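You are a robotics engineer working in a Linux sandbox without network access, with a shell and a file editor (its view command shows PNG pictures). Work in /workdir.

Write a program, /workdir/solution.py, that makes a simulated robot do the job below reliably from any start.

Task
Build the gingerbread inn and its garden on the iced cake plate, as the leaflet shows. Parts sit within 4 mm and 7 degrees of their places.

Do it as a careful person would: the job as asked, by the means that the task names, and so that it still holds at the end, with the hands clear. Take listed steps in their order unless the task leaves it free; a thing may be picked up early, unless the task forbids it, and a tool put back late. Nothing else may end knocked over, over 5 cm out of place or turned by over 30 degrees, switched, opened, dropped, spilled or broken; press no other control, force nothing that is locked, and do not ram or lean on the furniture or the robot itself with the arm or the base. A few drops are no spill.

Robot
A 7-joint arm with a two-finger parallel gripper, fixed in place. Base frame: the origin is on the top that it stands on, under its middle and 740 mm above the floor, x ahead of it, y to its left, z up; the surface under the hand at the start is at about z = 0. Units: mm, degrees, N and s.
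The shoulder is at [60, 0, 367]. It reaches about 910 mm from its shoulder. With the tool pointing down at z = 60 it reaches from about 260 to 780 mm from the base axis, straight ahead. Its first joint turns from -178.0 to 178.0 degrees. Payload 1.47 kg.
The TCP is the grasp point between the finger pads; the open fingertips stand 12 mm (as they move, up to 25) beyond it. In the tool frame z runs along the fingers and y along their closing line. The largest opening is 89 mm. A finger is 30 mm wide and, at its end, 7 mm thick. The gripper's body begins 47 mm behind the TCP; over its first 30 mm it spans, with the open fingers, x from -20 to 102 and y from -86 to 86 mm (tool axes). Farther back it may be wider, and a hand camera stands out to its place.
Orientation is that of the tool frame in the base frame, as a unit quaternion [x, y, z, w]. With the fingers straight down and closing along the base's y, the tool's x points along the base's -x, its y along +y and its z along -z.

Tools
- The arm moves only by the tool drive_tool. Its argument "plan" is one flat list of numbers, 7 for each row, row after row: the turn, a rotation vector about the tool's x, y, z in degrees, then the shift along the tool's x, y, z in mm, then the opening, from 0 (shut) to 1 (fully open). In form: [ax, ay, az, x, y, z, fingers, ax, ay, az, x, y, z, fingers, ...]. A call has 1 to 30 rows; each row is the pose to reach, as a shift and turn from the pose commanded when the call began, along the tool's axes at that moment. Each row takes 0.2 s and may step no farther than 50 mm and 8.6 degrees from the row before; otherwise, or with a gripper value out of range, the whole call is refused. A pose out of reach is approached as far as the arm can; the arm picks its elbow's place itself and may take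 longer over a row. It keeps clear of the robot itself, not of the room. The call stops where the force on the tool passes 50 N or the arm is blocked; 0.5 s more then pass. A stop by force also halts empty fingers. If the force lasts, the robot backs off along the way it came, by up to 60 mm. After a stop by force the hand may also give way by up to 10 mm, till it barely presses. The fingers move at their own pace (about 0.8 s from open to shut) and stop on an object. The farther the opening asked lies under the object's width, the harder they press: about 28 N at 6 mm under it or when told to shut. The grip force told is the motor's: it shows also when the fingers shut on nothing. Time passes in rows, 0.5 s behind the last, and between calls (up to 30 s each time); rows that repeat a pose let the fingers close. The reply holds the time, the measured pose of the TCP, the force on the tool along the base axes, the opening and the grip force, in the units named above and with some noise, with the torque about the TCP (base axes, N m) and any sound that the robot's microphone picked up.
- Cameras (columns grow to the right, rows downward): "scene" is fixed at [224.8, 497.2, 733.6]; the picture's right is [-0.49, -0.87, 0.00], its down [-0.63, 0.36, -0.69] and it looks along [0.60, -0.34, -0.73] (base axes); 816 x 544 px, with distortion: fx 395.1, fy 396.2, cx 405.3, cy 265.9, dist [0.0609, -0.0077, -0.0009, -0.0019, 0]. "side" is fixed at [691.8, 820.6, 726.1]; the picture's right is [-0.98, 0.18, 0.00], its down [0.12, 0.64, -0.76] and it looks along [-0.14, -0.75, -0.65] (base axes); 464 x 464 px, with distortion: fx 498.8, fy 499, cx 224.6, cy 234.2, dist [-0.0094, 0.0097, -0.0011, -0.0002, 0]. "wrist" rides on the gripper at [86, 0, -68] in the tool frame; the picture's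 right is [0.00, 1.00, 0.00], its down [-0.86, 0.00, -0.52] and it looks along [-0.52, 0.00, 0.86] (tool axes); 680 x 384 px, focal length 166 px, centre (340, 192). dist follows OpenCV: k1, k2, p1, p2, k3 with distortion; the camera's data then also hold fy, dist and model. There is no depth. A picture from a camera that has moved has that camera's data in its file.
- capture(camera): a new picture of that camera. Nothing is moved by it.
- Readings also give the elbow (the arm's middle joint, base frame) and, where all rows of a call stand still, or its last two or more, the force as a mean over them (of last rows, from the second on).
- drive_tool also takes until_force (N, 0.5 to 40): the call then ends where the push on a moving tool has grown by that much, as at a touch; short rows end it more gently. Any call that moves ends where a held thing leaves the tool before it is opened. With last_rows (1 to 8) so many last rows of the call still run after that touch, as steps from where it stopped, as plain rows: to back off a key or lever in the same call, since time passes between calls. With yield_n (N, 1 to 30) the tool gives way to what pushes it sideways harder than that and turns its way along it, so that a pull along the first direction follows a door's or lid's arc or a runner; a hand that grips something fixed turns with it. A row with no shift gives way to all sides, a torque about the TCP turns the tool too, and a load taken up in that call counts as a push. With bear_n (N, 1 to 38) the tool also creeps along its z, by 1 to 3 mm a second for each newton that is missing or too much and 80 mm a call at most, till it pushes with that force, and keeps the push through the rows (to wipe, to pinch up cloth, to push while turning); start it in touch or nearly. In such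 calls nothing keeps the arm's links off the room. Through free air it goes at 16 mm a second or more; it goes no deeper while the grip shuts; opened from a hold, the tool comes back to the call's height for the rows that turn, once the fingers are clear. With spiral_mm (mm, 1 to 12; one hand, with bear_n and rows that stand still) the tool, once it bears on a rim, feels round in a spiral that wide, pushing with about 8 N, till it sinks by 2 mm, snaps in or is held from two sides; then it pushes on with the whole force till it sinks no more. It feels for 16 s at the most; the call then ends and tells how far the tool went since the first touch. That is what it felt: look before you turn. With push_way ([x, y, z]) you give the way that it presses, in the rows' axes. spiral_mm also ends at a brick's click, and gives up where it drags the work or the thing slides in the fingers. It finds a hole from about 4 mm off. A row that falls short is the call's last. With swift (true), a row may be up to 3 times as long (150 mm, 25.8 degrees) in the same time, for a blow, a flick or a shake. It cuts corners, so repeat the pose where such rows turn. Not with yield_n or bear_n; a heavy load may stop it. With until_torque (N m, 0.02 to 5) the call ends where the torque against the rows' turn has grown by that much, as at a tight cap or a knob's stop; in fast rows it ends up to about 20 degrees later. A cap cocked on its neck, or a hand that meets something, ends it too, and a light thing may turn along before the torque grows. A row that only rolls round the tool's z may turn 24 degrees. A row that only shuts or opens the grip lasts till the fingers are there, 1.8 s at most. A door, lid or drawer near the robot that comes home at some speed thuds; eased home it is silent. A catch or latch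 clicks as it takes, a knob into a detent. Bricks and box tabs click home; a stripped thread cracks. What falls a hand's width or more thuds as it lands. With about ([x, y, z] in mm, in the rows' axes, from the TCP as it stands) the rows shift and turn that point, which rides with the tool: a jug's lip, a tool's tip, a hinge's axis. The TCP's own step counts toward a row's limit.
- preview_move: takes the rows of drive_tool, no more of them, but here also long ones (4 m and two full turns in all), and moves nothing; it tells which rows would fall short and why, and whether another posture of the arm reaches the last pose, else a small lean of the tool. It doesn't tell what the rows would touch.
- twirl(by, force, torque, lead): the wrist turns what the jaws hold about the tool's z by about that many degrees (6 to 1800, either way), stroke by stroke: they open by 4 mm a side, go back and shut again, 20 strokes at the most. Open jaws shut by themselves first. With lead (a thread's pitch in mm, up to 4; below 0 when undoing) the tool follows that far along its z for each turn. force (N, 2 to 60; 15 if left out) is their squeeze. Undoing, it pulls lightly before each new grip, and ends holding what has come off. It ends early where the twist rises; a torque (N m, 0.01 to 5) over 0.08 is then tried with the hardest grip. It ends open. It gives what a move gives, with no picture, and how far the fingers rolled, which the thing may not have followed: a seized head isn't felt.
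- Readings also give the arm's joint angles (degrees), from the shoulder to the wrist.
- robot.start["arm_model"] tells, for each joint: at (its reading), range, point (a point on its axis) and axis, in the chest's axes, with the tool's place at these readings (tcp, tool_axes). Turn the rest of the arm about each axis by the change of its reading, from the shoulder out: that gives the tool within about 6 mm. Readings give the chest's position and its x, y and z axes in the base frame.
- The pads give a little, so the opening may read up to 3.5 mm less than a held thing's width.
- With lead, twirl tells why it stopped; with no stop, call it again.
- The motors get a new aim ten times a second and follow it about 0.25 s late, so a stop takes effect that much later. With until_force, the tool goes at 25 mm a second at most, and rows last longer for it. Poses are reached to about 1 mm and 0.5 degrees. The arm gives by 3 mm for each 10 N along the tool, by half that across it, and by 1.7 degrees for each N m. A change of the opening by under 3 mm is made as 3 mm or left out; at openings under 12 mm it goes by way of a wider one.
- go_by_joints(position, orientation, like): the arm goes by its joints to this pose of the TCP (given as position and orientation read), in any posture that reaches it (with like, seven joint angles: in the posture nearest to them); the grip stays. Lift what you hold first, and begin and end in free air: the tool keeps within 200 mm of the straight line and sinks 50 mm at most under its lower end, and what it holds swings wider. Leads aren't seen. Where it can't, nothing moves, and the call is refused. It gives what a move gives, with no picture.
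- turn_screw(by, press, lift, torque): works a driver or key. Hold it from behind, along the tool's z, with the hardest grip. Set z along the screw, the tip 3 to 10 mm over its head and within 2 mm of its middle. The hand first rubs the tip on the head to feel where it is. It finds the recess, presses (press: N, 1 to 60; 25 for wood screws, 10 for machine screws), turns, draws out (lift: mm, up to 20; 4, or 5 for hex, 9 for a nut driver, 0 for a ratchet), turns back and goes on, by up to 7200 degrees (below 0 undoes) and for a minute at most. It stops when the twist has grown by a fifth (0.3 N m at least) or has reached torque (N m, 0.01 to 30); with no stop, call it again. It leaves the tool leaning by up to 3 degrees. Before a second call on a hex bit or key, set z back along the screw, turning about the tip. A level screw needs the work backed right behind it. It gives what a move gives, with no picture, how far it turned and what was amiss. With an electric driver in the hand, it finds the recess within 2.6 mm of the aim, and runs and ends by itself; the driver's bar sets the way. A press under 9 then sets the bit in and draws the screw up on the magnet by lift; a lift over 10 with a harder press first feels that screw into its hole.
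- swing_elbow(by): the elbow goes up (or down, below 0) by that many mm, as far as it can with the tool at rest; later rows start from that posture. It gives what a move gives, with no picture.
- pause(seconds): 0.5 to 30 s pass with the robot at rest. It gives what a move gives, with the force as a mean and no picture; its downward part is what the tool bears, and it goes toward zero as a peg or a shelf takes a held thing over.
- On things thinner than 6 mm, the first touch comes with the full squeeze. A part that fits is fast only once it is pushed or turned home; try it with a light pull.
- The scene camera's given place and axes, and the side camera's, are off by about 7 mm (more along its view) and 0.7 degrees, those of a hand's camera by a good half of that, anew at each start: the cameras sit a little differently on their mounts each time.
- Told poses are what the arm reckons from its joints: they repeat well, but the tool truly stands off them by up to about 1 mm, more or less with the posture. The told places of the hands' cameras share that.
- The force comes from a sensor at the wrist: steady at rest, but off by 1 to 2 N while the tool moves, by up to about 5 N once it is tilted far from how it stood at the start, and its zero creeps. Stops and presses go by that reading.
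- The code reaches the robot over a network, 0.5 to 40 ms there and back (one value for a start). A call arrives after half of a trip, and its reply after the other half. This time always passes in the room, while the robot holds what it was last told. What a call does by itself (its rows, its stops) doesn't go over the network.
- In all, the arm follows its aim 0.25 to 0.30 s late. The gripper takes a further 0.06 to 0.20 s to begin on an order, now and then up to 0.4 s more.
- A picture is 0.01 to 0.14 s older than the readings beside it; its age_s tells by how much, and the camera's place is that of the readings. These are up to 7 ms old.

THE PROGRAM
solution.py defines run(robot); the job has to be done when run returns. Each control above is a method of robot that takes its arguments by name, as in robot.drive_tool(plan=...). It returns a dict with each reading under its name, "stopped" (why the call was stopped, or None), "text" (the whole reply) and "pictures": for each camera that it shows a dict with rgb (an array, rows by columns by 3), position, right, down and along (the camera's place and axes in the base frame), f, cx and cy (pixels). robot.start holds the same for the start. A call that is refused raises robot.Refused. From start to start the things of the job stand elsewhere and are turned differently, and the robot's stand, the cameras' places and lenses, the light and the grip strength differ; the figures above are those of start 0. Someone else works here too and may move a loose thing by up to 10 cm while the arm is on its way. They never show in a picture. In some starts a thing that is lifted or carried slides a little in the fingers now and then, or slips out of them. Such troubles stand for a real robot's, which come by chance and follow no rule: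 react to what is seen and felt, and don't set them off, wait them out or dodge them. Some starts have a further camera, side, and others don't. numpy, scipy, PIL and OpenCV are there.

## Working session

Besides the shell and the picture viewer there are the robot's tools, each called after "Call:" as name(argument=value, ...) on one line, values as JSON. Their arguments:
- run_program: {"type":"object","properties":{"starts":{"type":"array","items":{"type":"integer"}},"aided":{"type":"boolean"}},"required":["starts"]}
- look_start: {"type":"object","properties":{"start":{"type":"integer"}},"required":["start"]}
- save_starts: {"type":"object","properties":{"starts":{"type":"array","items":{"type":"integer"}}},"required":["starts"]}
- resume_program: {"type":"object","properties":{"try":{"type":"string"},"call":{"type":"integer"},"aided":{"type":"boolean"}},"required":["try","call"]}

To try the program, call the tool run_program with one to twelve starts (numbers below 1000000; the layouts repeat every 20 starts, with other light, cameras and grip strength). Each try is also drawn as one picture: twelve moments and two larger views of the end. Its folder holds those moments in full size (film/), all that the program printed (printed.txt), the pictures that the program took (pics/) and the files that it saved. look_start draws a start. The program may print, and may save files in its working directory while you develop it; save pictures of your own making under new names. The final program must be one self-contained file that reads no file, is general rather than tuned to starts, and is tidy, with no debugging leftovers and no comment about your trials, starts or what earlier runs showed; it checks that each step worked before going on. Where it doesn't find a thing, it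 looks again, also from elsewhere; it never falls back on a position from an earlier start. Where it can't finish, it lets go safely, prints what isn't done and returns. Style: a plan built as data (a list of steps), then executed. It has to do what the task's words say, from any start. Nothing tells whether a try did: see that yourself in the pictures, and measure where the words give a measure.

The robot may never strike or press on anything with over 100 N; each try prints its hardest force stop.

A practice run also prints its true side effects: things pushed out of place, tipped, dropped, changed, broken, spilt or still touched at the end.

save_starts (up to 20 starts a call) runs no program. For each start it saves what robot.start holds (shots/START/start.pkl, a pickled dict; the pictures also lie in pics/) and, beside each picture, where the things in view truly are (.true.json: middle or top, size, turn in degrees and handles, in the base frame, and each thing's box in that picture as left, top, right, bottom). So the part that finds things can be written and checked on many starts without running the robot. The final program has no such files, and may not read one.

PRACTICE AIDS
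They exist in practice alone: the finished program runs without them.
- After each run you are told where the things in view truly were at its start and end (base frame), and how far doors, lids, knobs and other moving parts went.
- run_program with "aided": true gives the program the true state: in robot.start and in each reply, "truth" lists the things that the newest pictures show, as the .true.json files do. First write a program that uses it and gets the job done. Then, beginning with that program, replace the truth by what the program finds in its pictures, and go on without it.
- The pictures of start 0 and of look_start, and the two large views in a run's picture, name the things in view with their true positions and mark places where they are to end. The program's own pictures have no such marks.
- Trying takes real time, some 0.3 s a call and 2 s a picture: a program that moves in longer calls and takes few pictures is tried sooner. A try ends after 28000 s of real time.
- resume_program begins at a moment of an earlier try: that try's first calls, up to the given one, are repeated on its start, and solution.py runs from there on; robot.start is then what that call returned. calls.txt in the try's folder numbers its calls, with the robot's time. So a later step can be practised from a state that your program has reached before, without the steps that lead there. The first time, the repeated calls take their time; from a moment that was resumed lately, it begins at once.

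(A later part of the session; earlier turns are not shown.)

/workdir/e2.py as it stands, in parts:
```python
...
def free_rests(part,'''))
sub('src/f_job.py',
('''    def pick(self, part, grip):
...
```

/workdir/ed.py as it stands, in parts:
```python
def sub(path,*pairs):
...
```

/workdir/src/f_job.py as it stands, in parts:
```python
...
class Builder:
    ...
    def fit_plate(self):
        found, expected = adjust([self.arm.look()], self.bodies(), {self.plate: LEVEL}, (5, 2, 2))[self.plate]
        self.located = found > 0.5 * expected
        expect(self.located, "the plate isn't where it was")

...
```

View /workdir/v/a.png

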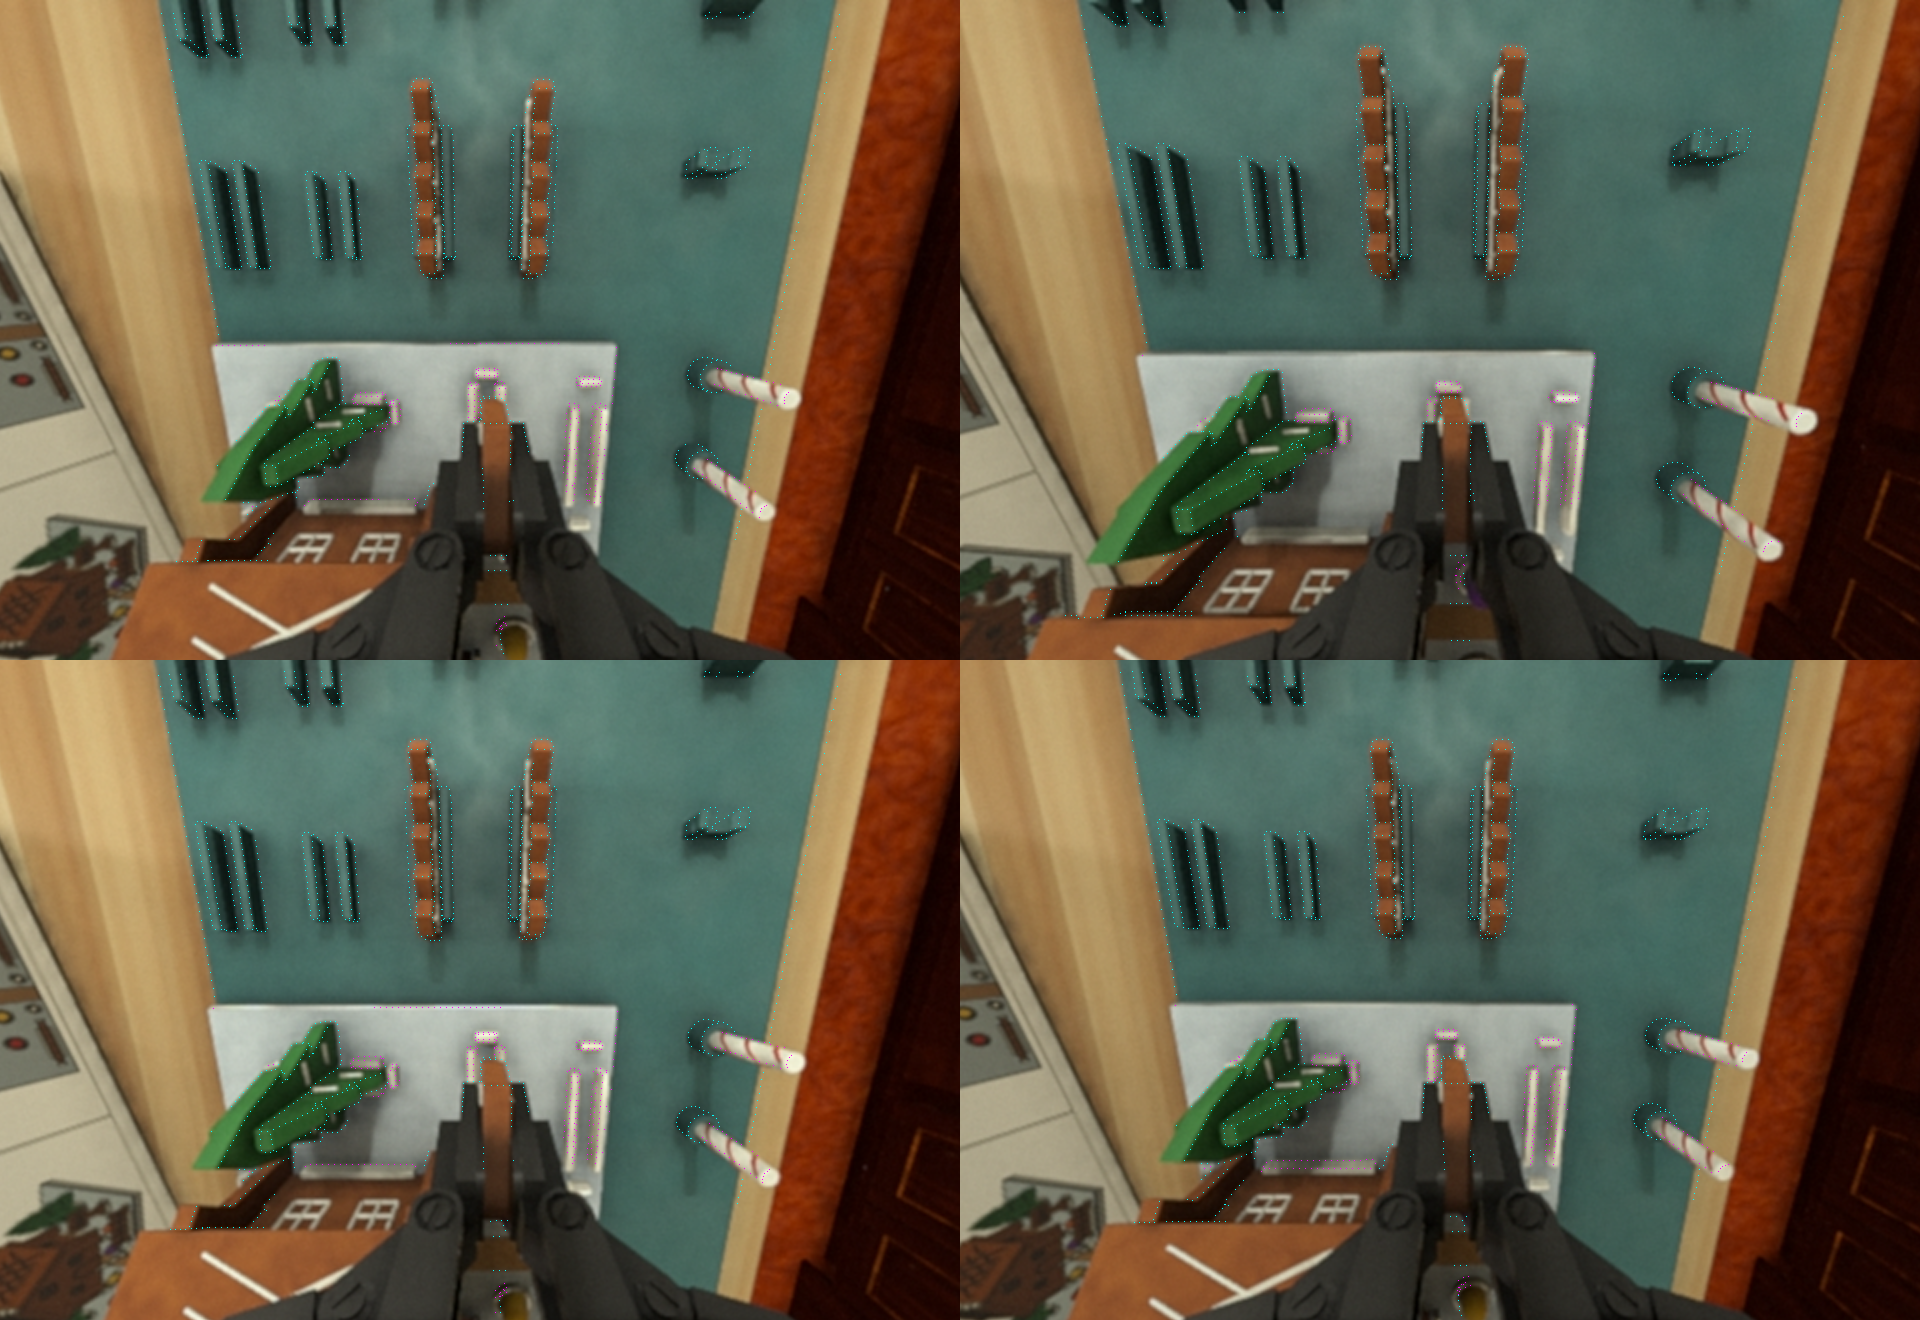

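```bash
cd /workdir && export OMP_NUM_THREADS=1 && python3 - <<'E'
from ed import sub
sub('src/f_job.py',('self.located = found > 0.5 * expected\n','self.located = found > 0.5 * expected - 10\n'))
E
./mk.sh && timeout 400 ./all.sh 8 13; ./mk.sh final && cp solution.py final_v9.py && rm -rf src_v9 && cp -r src src_v9 && awk 'length>120' solution.py; ./mk.sh
```

```text
2004 solution.py
8 t 594 left 0 margin [ 76  44 138  23  97  94  17] J6 14 elbow 397 step 13 {} [2, 3, 2]
10 t 620 left 0 margin [65 41 76  4 98 58 17] J6 -36 elbow 384 step 14 {} [2, 11, 5, 8, 3, 2, 2, 4, 3]
11 t 609 left 0 margin [ 95  38 116   7  73  82  18] J6 16 elbow 375 step 15 {} [2, 7, 5, 2, 3, 4, 6, 3, 5, 2]
12 t 616 left 0 margin [ 32  38  52   5 125  58  57] J6 -36 elbow 369 step 17 {} [11, 2, 7, 3, 3, 4, 4]
13 t 592 left 0 margin [ 79  42 138  18  91  88  17] J6 19 elbow 392 step 16 {} [2, 3]
1898 solution.py
2004 solution.py
```

Call:
run_program(starts=[200,202,207,208,211,213,216,217], aided=true)

```text
start 200: the program ran to its end; ended at 866 s after 439 calls; force stops 0; side effects: none; picture: runs/034_start200/film.png
truly, at the start (base frame, mm): iced cake plate middle [559.0, 43.0, 29.0], turned 135.0 degrees; gingerbread side wall middle [838.0, -76.0, 44.0], turned 135.0 degrees; gingerbread gable middle [689.0, -222.0, 77.0], turned 135.0 degrees; gingerbread roof middle [764.0, -149.0, 62.0], turned 135.0 degrees; split fir biscuit middle [372.0, 174.0, 52.0], turned 135.0 degrees; pointed fir biscuit middle [335.0, 138.0, 60.0], turned 135.0 degrees; gingerbread fence middle [402.0, 218.0, 32.0], turned 135.0 degrees; gingerbread side wall middle [875.0, -40.0, 44.0], turned 135.0 degrees; gingerbread gable middle [727.0, -186.0, 77.0], turned 135.0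 degrees; gingerbread roof middle [801.0, -113.0, 62.0], turned 135.0 degrees; split fir biscuit middle [302.0, 246.0, 52.0], turned 135.0 degrees; pointed fir biscuit middle [265.0, 209.0, 60.0], turned 135.0 degrees; gingerbread fence middle [439.0, 254.0, 32.0], turned 135.0 degrees; gingerbread sign middle [342.0, 299.0, 45.0], turned 135.0 degrees; short peppermint stick middle [621.0, 223.0, 44.0], turned 135.0 degrees; short peppermint stick middle [582.0, 262.0, 44.0], turned 135.0 degrees
truly, at the end (base frame, mm): iced cake plate middle [559.0, 43.0, 29.0], turned 135.0 degrees; gingerbread side wall middle [574.0, -21.0, 60.0], turned 45.0 degrees; gingerbread gable middle [567.0, 49.0, 93.0], turned 135.0 degrees; gingerbread roof middle [507.0, 46.0, 126.0], turned -135.0 degrees; split fir biscuit middle [613.0, -76.0, 68.0], turned -136.0 degrees; pointed fir biscuit middle [613.0, -76.0, 76.0], turned 134.0 degrees; gingerbread fence middle [561.0, 177.0, 48.0], turned 135.0 degrees; gingerbread side wall middle [496.0, 57.0, 60.0], turned 45.0 degrees; gingerbread gable middle [504.0, -14.0, 93.0], turned 135.0 degrees; gingerbread roof middle [564.0, -12.0, 126.0], turned -135.0 degrees; split fir biscuit middle [442.0, 98.0, 68.0], turned -135.0 degrees; pointed fir biscuit middle [441.0, 98.0, 76.0], turned 134.0 degrees; gingerbread fence middle [694.0, 42.0, 48.0], turned -46.0 degrees; gingerbread sign middle [498.0, 162.0, 61.0], turned -45.0 degrees; short peppermint stick middle [647.0, 90.0, 60.0], turned 179.0 degrees; short peppermint stick middle [608.0, 130.0, 60.0], turned -150.0 degrees
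With 17 of 20 parts in place: the fence didn't go home.

start 202: the program ran to its end; ended at 713 s after 378 calls; force stops 0; side effects: none; picture: runs/034_start202/film.png
truly, at the start (base frame, mm): iced cake plate middle [360.0, 350.0, 29.0], turned 91.0 degrees; gingerbread side wall middle [480.0, 72.0, 44.0], turned 91.0 degrees; gingerbread gable middle [272.0, 68.0, 77.0], turned 91.0 degrees; gingerbread roof middle [376.0, 70.0, 62.0], turned 91.0 degrees; split fir biscuit middle [316.0, 574.0, 52.0], turned 91.0 degrees; pointed fir biscuit middle [264.0, 573.0, 60.0], turned 91.0 degrees; gingerbread fence middle [367.0, 585.0, 32.0], turned 91.0 degrees; gingerbread side wall middle [532.0, 72.0, 44.0], turned 91.0 degrees; gingerbread gable middle [324.0, 69.0, 77.0], turned 91.0 degrees; gingerbread roof middle [428.0, 71.0, 62.0], turned 91.0 degrees; split fir biscuit middle [314.0, 674.0, 52.0], turned 91.0 degrees; pointed fir biscuit middle [262.0, 673.0, 60.0], turned 91.0 degrees; gingerbread fence middle [419.0, 586.0, 32.0], turned 91.0 degrees; gingerbread sign middle [380.0, 685.0, 45.0], turned 91.0 degrees; short peppermint stick middle [529.0, 437.0, 44.0], turned 91.0 degrees; short peppermint stick middle [528.0, 492.0, 44.0], turned 91.0 degrees
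truly, at the end (base frame, mm): iced cake plate middle [361.0, 350.0, 29.0], turned 91.0 degrees; gingerbread side wall middle [327.0, 294.0, 60.0], turned 1.0 degrees; gingerbread gable middle [372.0, 349.0, 93.0], turned 91.0 degrees; gingerbread roof middle [327.0, 308.0, 126.0], turned 1.0 degrees; split fir biscuit middle [318.0, 227.0, 68.0], turned 1.0 degrees; pointed fir biscuit middle [318.0, 227.0, 76.0], turned 91.0 degrees; gingerbread fence middle [455.0, 446.0, 48.0], turned 91.0 degrees; gingerbread side wall middle [326.0, 404.0, 60.0], turned 1.0 degrees; gingerbread gable middle [281.0, 348.0, 93.0], turned 91.0 degrees; gingerbread roof middle [325.0, 389.0, 126.0], turned 1.0 degrees; split fir biscuit middle [314.0, 471.0, 68.0], turned 1.0 degrees; pointed fir biscuit middle [314.0, 471.0, 76.0], turned 91.0 degrees; gingerbread fence middle [458.0, 256.0, 48.0], turned 91.0 degrees; gingerbread sign middle [398.0, 479.0, 61.0], turned 91.0 degrees; short peppermint stick middle [457.0, 324.0, 60.0], turned 91.0 degrees; short peppermint stick middle [456.0, 380.0, 60.0], turned 121.0 degrees

start 207: the program ran to its end; ended at 1372 s after 600 calls; force stops 0; side effects: none; picture: runs/034_start207/film.png
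truly, at the start (base frame, mm): iced cake plate middle [510.0, 36.0, 29.0], turned 48.0 degrees; gingerbread side wall middle [407.0, -249.0, 44.0], turned 48.0 degrees; gingerbread gable middle [253.0, -109.0, 77.0], turned 48.0 degrees; gingerbread roof middle [330.0, -179.0, 62.0], turned 48.0 degrees; split fir biscuit middle [631.0, 230.0, 52.0], turned 48.0 degrees; pointed fir biscuit middle [592.0, 265.0, 60.0], turned 48.0 degrees; gingerbread fence middle [676.0, 202.0, 32.0], turned 48.0 degrees; gingerbread side wall middle [446.0, -284.0, 44.0], turned 48.0 degrees; gingerbread gable middle [292.0, -144.0, 77.0], turned 48.0 degrees; gingerbread roof middle [369.0, -214.0, 62.0], turned 48.0 degrees; split fir biscuit middle [698.0, 304.0, 52.0], turned 48.0 degrees; pointed fir biscuit middle [660.0, 339.0, 60.0], turned 48.0 degrees; gingerbread fence middle [715.0, 168.0, 32.0], turned 48.0 degrees; gingerbread sign middle [754.0, 267.0, 45.0], turned 48.0 degrees; short peppermint stick middle [693.0, -15.0, 44.0], turned 48.0 degrees; short peppermint stick middle [730.0, 25.0, 44.0], turned 48.0 degrees
truly, at the end (base frame, mm): iced cake plate middle [510.0, 36.0, 29.0], turned 48.0 degrees; gingerbread side wall middle [448.0, 18.0, 60.0], turned -42.0 degrees; gingerbread gable middle [518.0, 28.0, 93.0], turned -132.0 degrees; gingerbread roof middle [457.0, 29.0, 126.0], turned -42.0 degrees; split fir biscuit middle [395.0, -24.0, 68.0], turned -42.0 degrees; pointed fir biscuit middle [558.0, 155.0, 76.0], turned 48.0 degrees; gingerbread fence middle [645.0, 41.0, 48.0], turned 48.0 degrees; gingerbread side wall middle [522.0, 100.0, 60.0], turned -42.0 degrees; gingerbread gable middle [451.0, 89.0, 93.0], turned 48.0 degrees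; gingerbread roof middle [511.0, 89.0, 126.0], turned 138.0 degrees; split fir biscuit middle [559.0, 156.0, 68.0], turned -42.0 degrees; pointed fir biscuit middle [395.0, -24.0, 76.0], turned 48.0 degrees; gingerbread fence middle [518.0, -99.0, 48.0], turned 48.0 degrees; gingerbread sign middle [626.0, 103.0, 61.0], turned 48.0 degrees; short peppermint stick middle [563.0, -49.0, 60.0], turned 48.0 degrees; short peppermint stick middle [599.0, -8.0, 60.0], turned 78.0 degrees
With 8 of 20 parts in place: a part isn't where it was.
With 8 of 20 parts in place: a part isn't where it was.
With 8 of 20 parts in place: a part isn't where it was.
With 8 of 20 parts in place: a part isn't where it was.
With 8 of 20 parts in place: a part isn't where it was.
With 8 of 20 parts in place: a part isn't where it was.
With 8 of 20 parts in place: a part isn't where it was.

start 208: the program ran to its end; ended at 715 s after 373 calls; force stops 0; side effects: none; picture: runs/034_start208/film.png
truly, at the start (base frame, mm): iced cake plate middle [285.0, -408.0, 29.0], turned 2.0 degrees; gingerbread side wall middle [8.0, -530.0, 44.0], turned 2.0 degrees; gingerbread gable middle [3.0, -322.0, 77.0], turned 2.0 degrees; gingerbread roof middle [5.0, -426.0, 62.0], turned 2.0 degrees; split fir biscuit middle [509.0, -361.0, 52.0], turned 2.0 degrees; pointed fir biscuit middle [507.0, -309.0, 60.0], turned 2.0 degrees; gingerbread fence middle [520.0, -413.0, 32.0], turned 2.0 degrees; gingerbread side wall middle [9.0, -582.0, 44.0], turned 2.0 degrees; gingerbread gable middle [4.0, -374.0, 77.0], turned 2.0 degrees; gingerbread roof middle [7.0, -478.0, 62.0], turned 2.0 degrees; split fir biscuit middle [609.0, -358.0, 52.0], turned 2.0 degrees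; pointed fir biscuit middle [607.0, -306.0, 60.0], turned 2.0 degrees; gingerbread fence middle [522.0, -465.0, 32.0], turned 2.0 degrees; gingerbread sign middle [621.0, -424.0, 45.0], turned 2.0 degrees; short peppermint stick middle [374.0, -575.0, 44.0], turned 2.0 degrees; short peppermint stick middle [429.0, -574.0, 44.0], turned 2.0 degrees
truly, at the end (base frame, mm): iced cake plate middle [285.0, -408.0, 29.0], turned 2.0 degrees; gingerbread side wall middle [229.0, -374.0, 60.0], turned -88.0 degrees; gingerbread gable middle [285.0, -418.0, 93.0], turned 1.0 degrees; gingerbread roof middle [243.0, -375.0, 126.0], turned 91.0 degrees; split fir biscuit middle [162.0, -366.0, 68.0], turned -89.0 degrees; pointed fir biscuit middle [163.0, -365.0, 76.0], turned -179.0 degrees; gingerbread fence middle [382.0, -501.0, 48.0], turned 1.0 degrees; gingerbread side wall middle [339.0, -372.0, 60.0], turned -88.0 degrees; gingerbread gable middle [283.0, -328.0, 93.0], turned 1.0 degrees; gingerbread roof middle [325.0, -371.0, 126.0], turned -89.0 degrees; split fir biscuit middle [406.0, -360.0, 68.0], turned -89.0 degrees; pointed fir biscuit middle [406.0, -360.0, 76.0], turned 1.0 degrees; gingerbread fence middle [193.0, -506.0, 48.0], turned -179.0 degrees; gingerbread sign middle [414.0, -444.0, 61.0], turned 1.0 degrees; short peppermint stick middle [260.0, -504.0, 60.0], turned 32.0 degrees; short peppermint stick middle [316.0, -503.0, 60.0], turned 77.0 degrees

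start 211: the program ran to its end; ended at 892 s after 453 calls; force stops 0; side effects: none; picture: runs/034_start211/film.png
truly, at the start (base frame, mm): iced cake plate middle [377.0, 350.0, 29.0], turned 93.0 degrees; gingerbread side wall middle [508.0, 77.0, 44.0], turned 93.0 degrees; gingerbread gable middle [300.0, 66.0, 77.0], turned 93.0 degrees; gingerbread roof middle [404.0, 71.0, 62.0], turned 93.0 degrees; split fir biscuit middle [323.0, 573.0, 52.0], turned 93.0 degrees; pointed fir biscuit middle [271.0, 570.0, 60.0], turned 93.0 degrees; gingerbread fence middle [375.0, 586.0, 32.0], turned 93.0 degrees; gingerbread side wall middle [560.0, 80.0, 44.0], turned 93.0 degrees; gingerbread gable middle [352.0, 68.0, 77.0], turned 93.0 degrees; gingerbread roof middle [456.0, 74.0, 62.0], turned 93.0 degrees; split fir biscuit middle [318.0, 673.0, 52.0], turned 93.0 degrees; pointed fir biscuit middle [266.0, 670.0, 60.0], turned 93.0 degrees; gingerbread fence middle [427.0, 589.0, 32.0], turned 93.0 degrees; gingerbread sign middle [383.0, 686.0, 45.0], turned 93.0 degrees; short peppermint stick middle [542.0, 445.0, 44.0], turned 93.0 degrees; short peppermint stick middle [539.0, 500.0, 44.0], turned 93.0 degrees
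truly, at the end (base frame, mm): iced cake plate middle [377.0, 350.0, 29.0], turned 93.0 degrees; gingerbread side wall middle [346.0, 294.0, 60.0], turned 3.0 degrees; gingerbread gable middle [388.0, 352.0, 93.0], turned -87.0 degrees; gingerbread roof middle [345.0, 309.0, 126.0], turned -177.0 degrees; split fir biscuit middle [339.0, 226.0, 68.0], turned 3.0 degrees; pointed fir biscuit middle [325.0, 469.0, 76.0], turned 94.0 degrees; gingerbread fence middle [467.0, 451.0, 48.0], turned 93.0 degrees; gingerbread side wall middle [339.0, 404.0, 60.0], turned 3.0 degrees; gingerbread gable middle [297.0, 347.0, 93.0], turned 93.0 degrees; gingerbread roof middle [340.0, 390.0, 126.0], turned -177.0 degrees; split fir biscuit middle [325.0, 469.0, 68.0], turned 3.0 degrees; pointed fir biscuit middle [339.0, 226.0, 76.0], turned 93.0 degrees; gingerbread fence middle [478.0, 261.0, 48.0], turned 93.0 degrees; gingerbread sign middle [409.0, 481.0, 61.0], turned 93.0 degrees; short peppermint stick middle [475.0, 328.0, 60.0], turned 123.0 degrees; short peppermint stick middle [471.0, 384.0, 60.0], turned 138.0 degrees
With 3 of 20 parts in place: the gable didn't go home.

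start 213: the program ran to its end; ended at 728 s after 380 calls; force stops 0; side effects: none; picture: runs/034_start213/film.png
truly, at the start (base frame, mm): iced cake plate middle [357.0, -374.0, 29.0], turned 5.0 degrees; gingerbread side wall middle [89.0, -515.0, 44.0], turned 5.0 degrees; gingerbread gable middle [69.0, -308.0, 77.0], turned 5.0 degrees; gingerbread roof middle [79.0, -411.0, 62.0], turned 5.0 degrees; split fir biscuit middle [577.0, -312.0, 52.0], turned 5.0 degrees; pointed fir biscuit middle [572.0, -260.0, 60.0], turned 5.0 degrees; gingerbread fence middle [592.0, -362.0, 32.0], turned 5.0 degrees; gingerbread side wall middle [94.0, -567.0, 44.0], turned 5.0 degrees; gingerbread gable middle [74.0, -360.0, 77.0], turned 5.0 degrees; gingerbread roof middle [84.0, -463.0, 62.0], turned 5.0 degrees; split fir biscuit middle [676.0, -302.0, 52.0], turned 5.0 degrees; pointed fir biscuit middle [671.0, -250.0, 60.0], turned 5.0 degrees; gingerbread fence middle [597.0, -414.0, 32.0], turned 5.0 degrees; gingerbread sign middle [693.0, -367.0, 45.0], turned 5.0 degrees; short peppermint stick middle [458.0, -535.0, 44.0], turned 5.0 degrees; short peppermint stick middle [512.0, -530.0, 44.0], turned 5.0 degrees
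truly, at the end (base frame, mm): iced cake plate middle [357.0, -374.0, 29.0], turned 5.0 degrees; gingerbread side wall middle [299.0, -344.0, 60.0], turned -85.0 degrees; gingerbread gable middle [357.0, -384.0, 93.0], turned 5.0 degrees; gingerbread roof middle [313.0, -343.0, 126.0], turned -85.0 degrees; split fir biscuit middle [232.0, -340.0, 68.0], turned -85.0 degrees; pointed fir biscuit middle [232.0, -341.0, 76.0], turned 5.0 degrees; gingerbread fence middle [460.0, -460.0, 48.0], turned 5.0 degrees; gingerbread side wall middle [409.0, -334.0, 60.0], turned -85.0 degrees; gingerbread gable middle [349.0, -294.0, 93.0], turned 5.0 degrees; gingerbread roof middle [394.0, -335.0, 126.0], turned 95.0 degrees; split fir biscuit middle [473.0, -318.0, 68.0], turned -84.0 degrees; pointed fir biscuit middle [474.0, -318.0, 76.0], turned 5.0 degrees; gingerbread fence middle [272.0, -478.0, 48.0], turned 5.0 degrees; gingerbread sign middle [488.0, -402.0, 61.0], turned 5.0 degrees; short peppermint stick middle [338.0, -472.0, 60.0], turned 36.0 degrees; short peppermint stick middle [394.0, -466.0, 60.0], turned -144.0 degrees

start 216: the program ran to its end; ended at 752 s after 375 calls; force stops 0; side effects: none; picture: runs/034_start216/film.png
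truly, at the start (base frame, mm): iced cake plate middle [579.0, 95.0, 29.0], turned 141.0 degrees; gingerbread side wall middle [869.0, 7.0, 44.0], turned 141.0 degrees; gingerbread gable middle [738.0, -154.0, 77.0], turned 141.0 degrees; gingerbread roof middle [804.0, -73.0, 62.0], turned 141.0 degrees; split fir biscuit middle [379.0, 205.0, 52.0], turned 141.0 degrees; pointed fir biscuit middle [346.0, 164.0, 60.0], turned 141.0 degrees; gingerbread fence middle [404.0, 251.0, 32.0], turned 141.0 degrees; gingerbread side wall middle [902.0, 48.0, 44.0], turned 141.0 degrees; gingerbread gable middle [771.0, -114.0, 77.0], turned 141.0 degrees; gingerbread roof middle [837.0, -33.0, 62.0], turned 141.0 degrees; split fir biscuit middle [301.0, 268.0, 52.0], turned 141.0 degrees; pointed fir biscuit middle [268.0, 227.0, 60.0], turned 141.0 degrees; gingerbread fence middle [437.0, 292.0, 32.0], turned 141.0 degrees; gingerbread sign middle [335.0, 325.0, 45.0], turned 141.0 degrees; short peppermint stick middle [621.0, 280.0, 44.0], turned 141.0 degrees; short peppermint stick middle [578.0, 315.0, 44.0], turned 141.0 degrees
truly, at the end (base frame, mm): iced cake plate middle [579.0, 95.0, 29.0], turned 141.0 degrees; gingerbread side wall middle [601.0, 33.0, 60.0], turned 51.0 degrees; gingerbread gable middle [586.0, 102.0, 93.0], turned 141.0 degrees; gingerbread roof middle [525.0, 91.0, 126.0], turned -129.0 degrees; split fir biscuit middle [646.0, -18.0, 68.0], turned -129.0 degrees; pointed fir biscuit middle [646.0, -18.0, 76.0], turned -39.0 degrees; gingerbread fence middle [566.0, 230.0, 48.0], turned 141.0 degrees; gingerbread side wall middle [515.0, 102.0, 60.0], turned 51.0 degrees; gingerbread gable middle [530.0, 32.0, 93.0], turned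 142.0 degrees; gingerbread roof middle [589.0, 41.0, 126.0], turned -129.0 degrees; split fir biscuit middle [456.0, 137.0, 68.0], turned -129.0 degrees; pointed fir biscuit middle [456.0, 137.0, 76.0], turned -39.0 degrees; gingerbread fence middle [713.0, 110.0, 48.0], turned 141.0 degrees; gingerbread sign middle [506.0, 206.0, 61.0], turned -38.0 degrees; short peppermint stick middle [662.0, 152.0, 60.0], turned -174.0 degrees; short peppermint stick middle [618.0, 186.0, 60.0], turned -144.0 degrees

start 217: the program ran to its end; ended at 698 s after 367 calls; force stops 0; side effects: none; picture: runs/034_start217/film.png
truly, at the start (base frame, mm): iced cake plate middle [388.0, 348.0, 29.0], turned 87.0 degrees; gingerbread side wall middle [487.0, 62.0, 44.0], turned 87.0 degrees; gingerbread gable middle [280.0, 74.0, 77.0], turned 87.0 degrees; gingerbread roof middle [383.0, 68.0, 62.0], turned 87.0 degrees; split fir biscuit middle [360.0, 575.0, 52.0], turned 87.0 degrees; pointed fir biscuit middle [308.0, 578.0, 60.0], turned 87.0 degrees; gingerbread fence middle [412.0, 582.0, 32.0], turned 87.0 degrees; gingerbread side wall middle [539.0, 59.0, 44.0], turned 87.0 degrees; gingerbread gable middle [332.0, 71.0, 77.0], turned 87.0 degrees; gingerbread roof middle [435.0, 65.0, 62.0], turned 87.0 degrees; split fir biscuit middle [365.0, 675.0, 52.0], turned 87.0 degrees; pointed fir biscuit middle [313.0, 678.0, 60.0], turned 87.0 degrees; gingerbread fence middle [464.0, 579.0, 32.0], turned 87.0 degrees; gingerbread sign middle [432.0, 681.0, 45.0], turned 87.0 degrees; short peppermint stick middle [563.0, 424.0, 44.0], turned 87.0 degrees; short peppermint stick middle [566.0, 479.0, 44.0], turned 87.0 degrees
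truly, at the end (base frame, mm): iced cake plate middle [388.0, 348.0, 29.0], turned 87.0 degrees; gingerbread side wall middle [350.0, 295.0, 60.0], turned -3.0 degrees; gingerbread gable middle [398.0, 347.0, 93.0], turned 87.0 degrees; gingerbread roof middle [351.0, 309.0, 126.0], turned -3.0 degrees; split fir biscuit middle [337.0, 230.0, 68.0], turned -3.0 degrees; pointed fir biscuit middle [337.0, 230.0, 76.0], turned 87.0 degrees; gingerbread fence middle [490.0, 438.0, 48.0], turned 87.0 degrees; gingerbread side wall middle [357.0, 405.0, 60.0], turned -3.0 degrees; gingerbread gable middle [309.0, 352.0, 93.0], turned 87.0 degrees; gingerbread roof middle [355.0, 391.0, 126.0], turned -3.0 degrees; split fir biscuit middle [350.0, 473.0, 68.0], turned -3.0 degrees; pointed fir biscuit middle [350.0, 473.0, 76.0], turned 87.0 degrees; gingerbread fence middle [479.0, 248.0, 48.0], turned 87.0 degrees; gingerbread sign middle [435.0, 474.0, 61.0], turned 87.0 degrees; short peppermint stick middle [482.0, 316.0, 60.0], turned 87.0 degrees; short peppermint stick middle [485.0, 371.0, 60.0], turned 117.0 degrees
```

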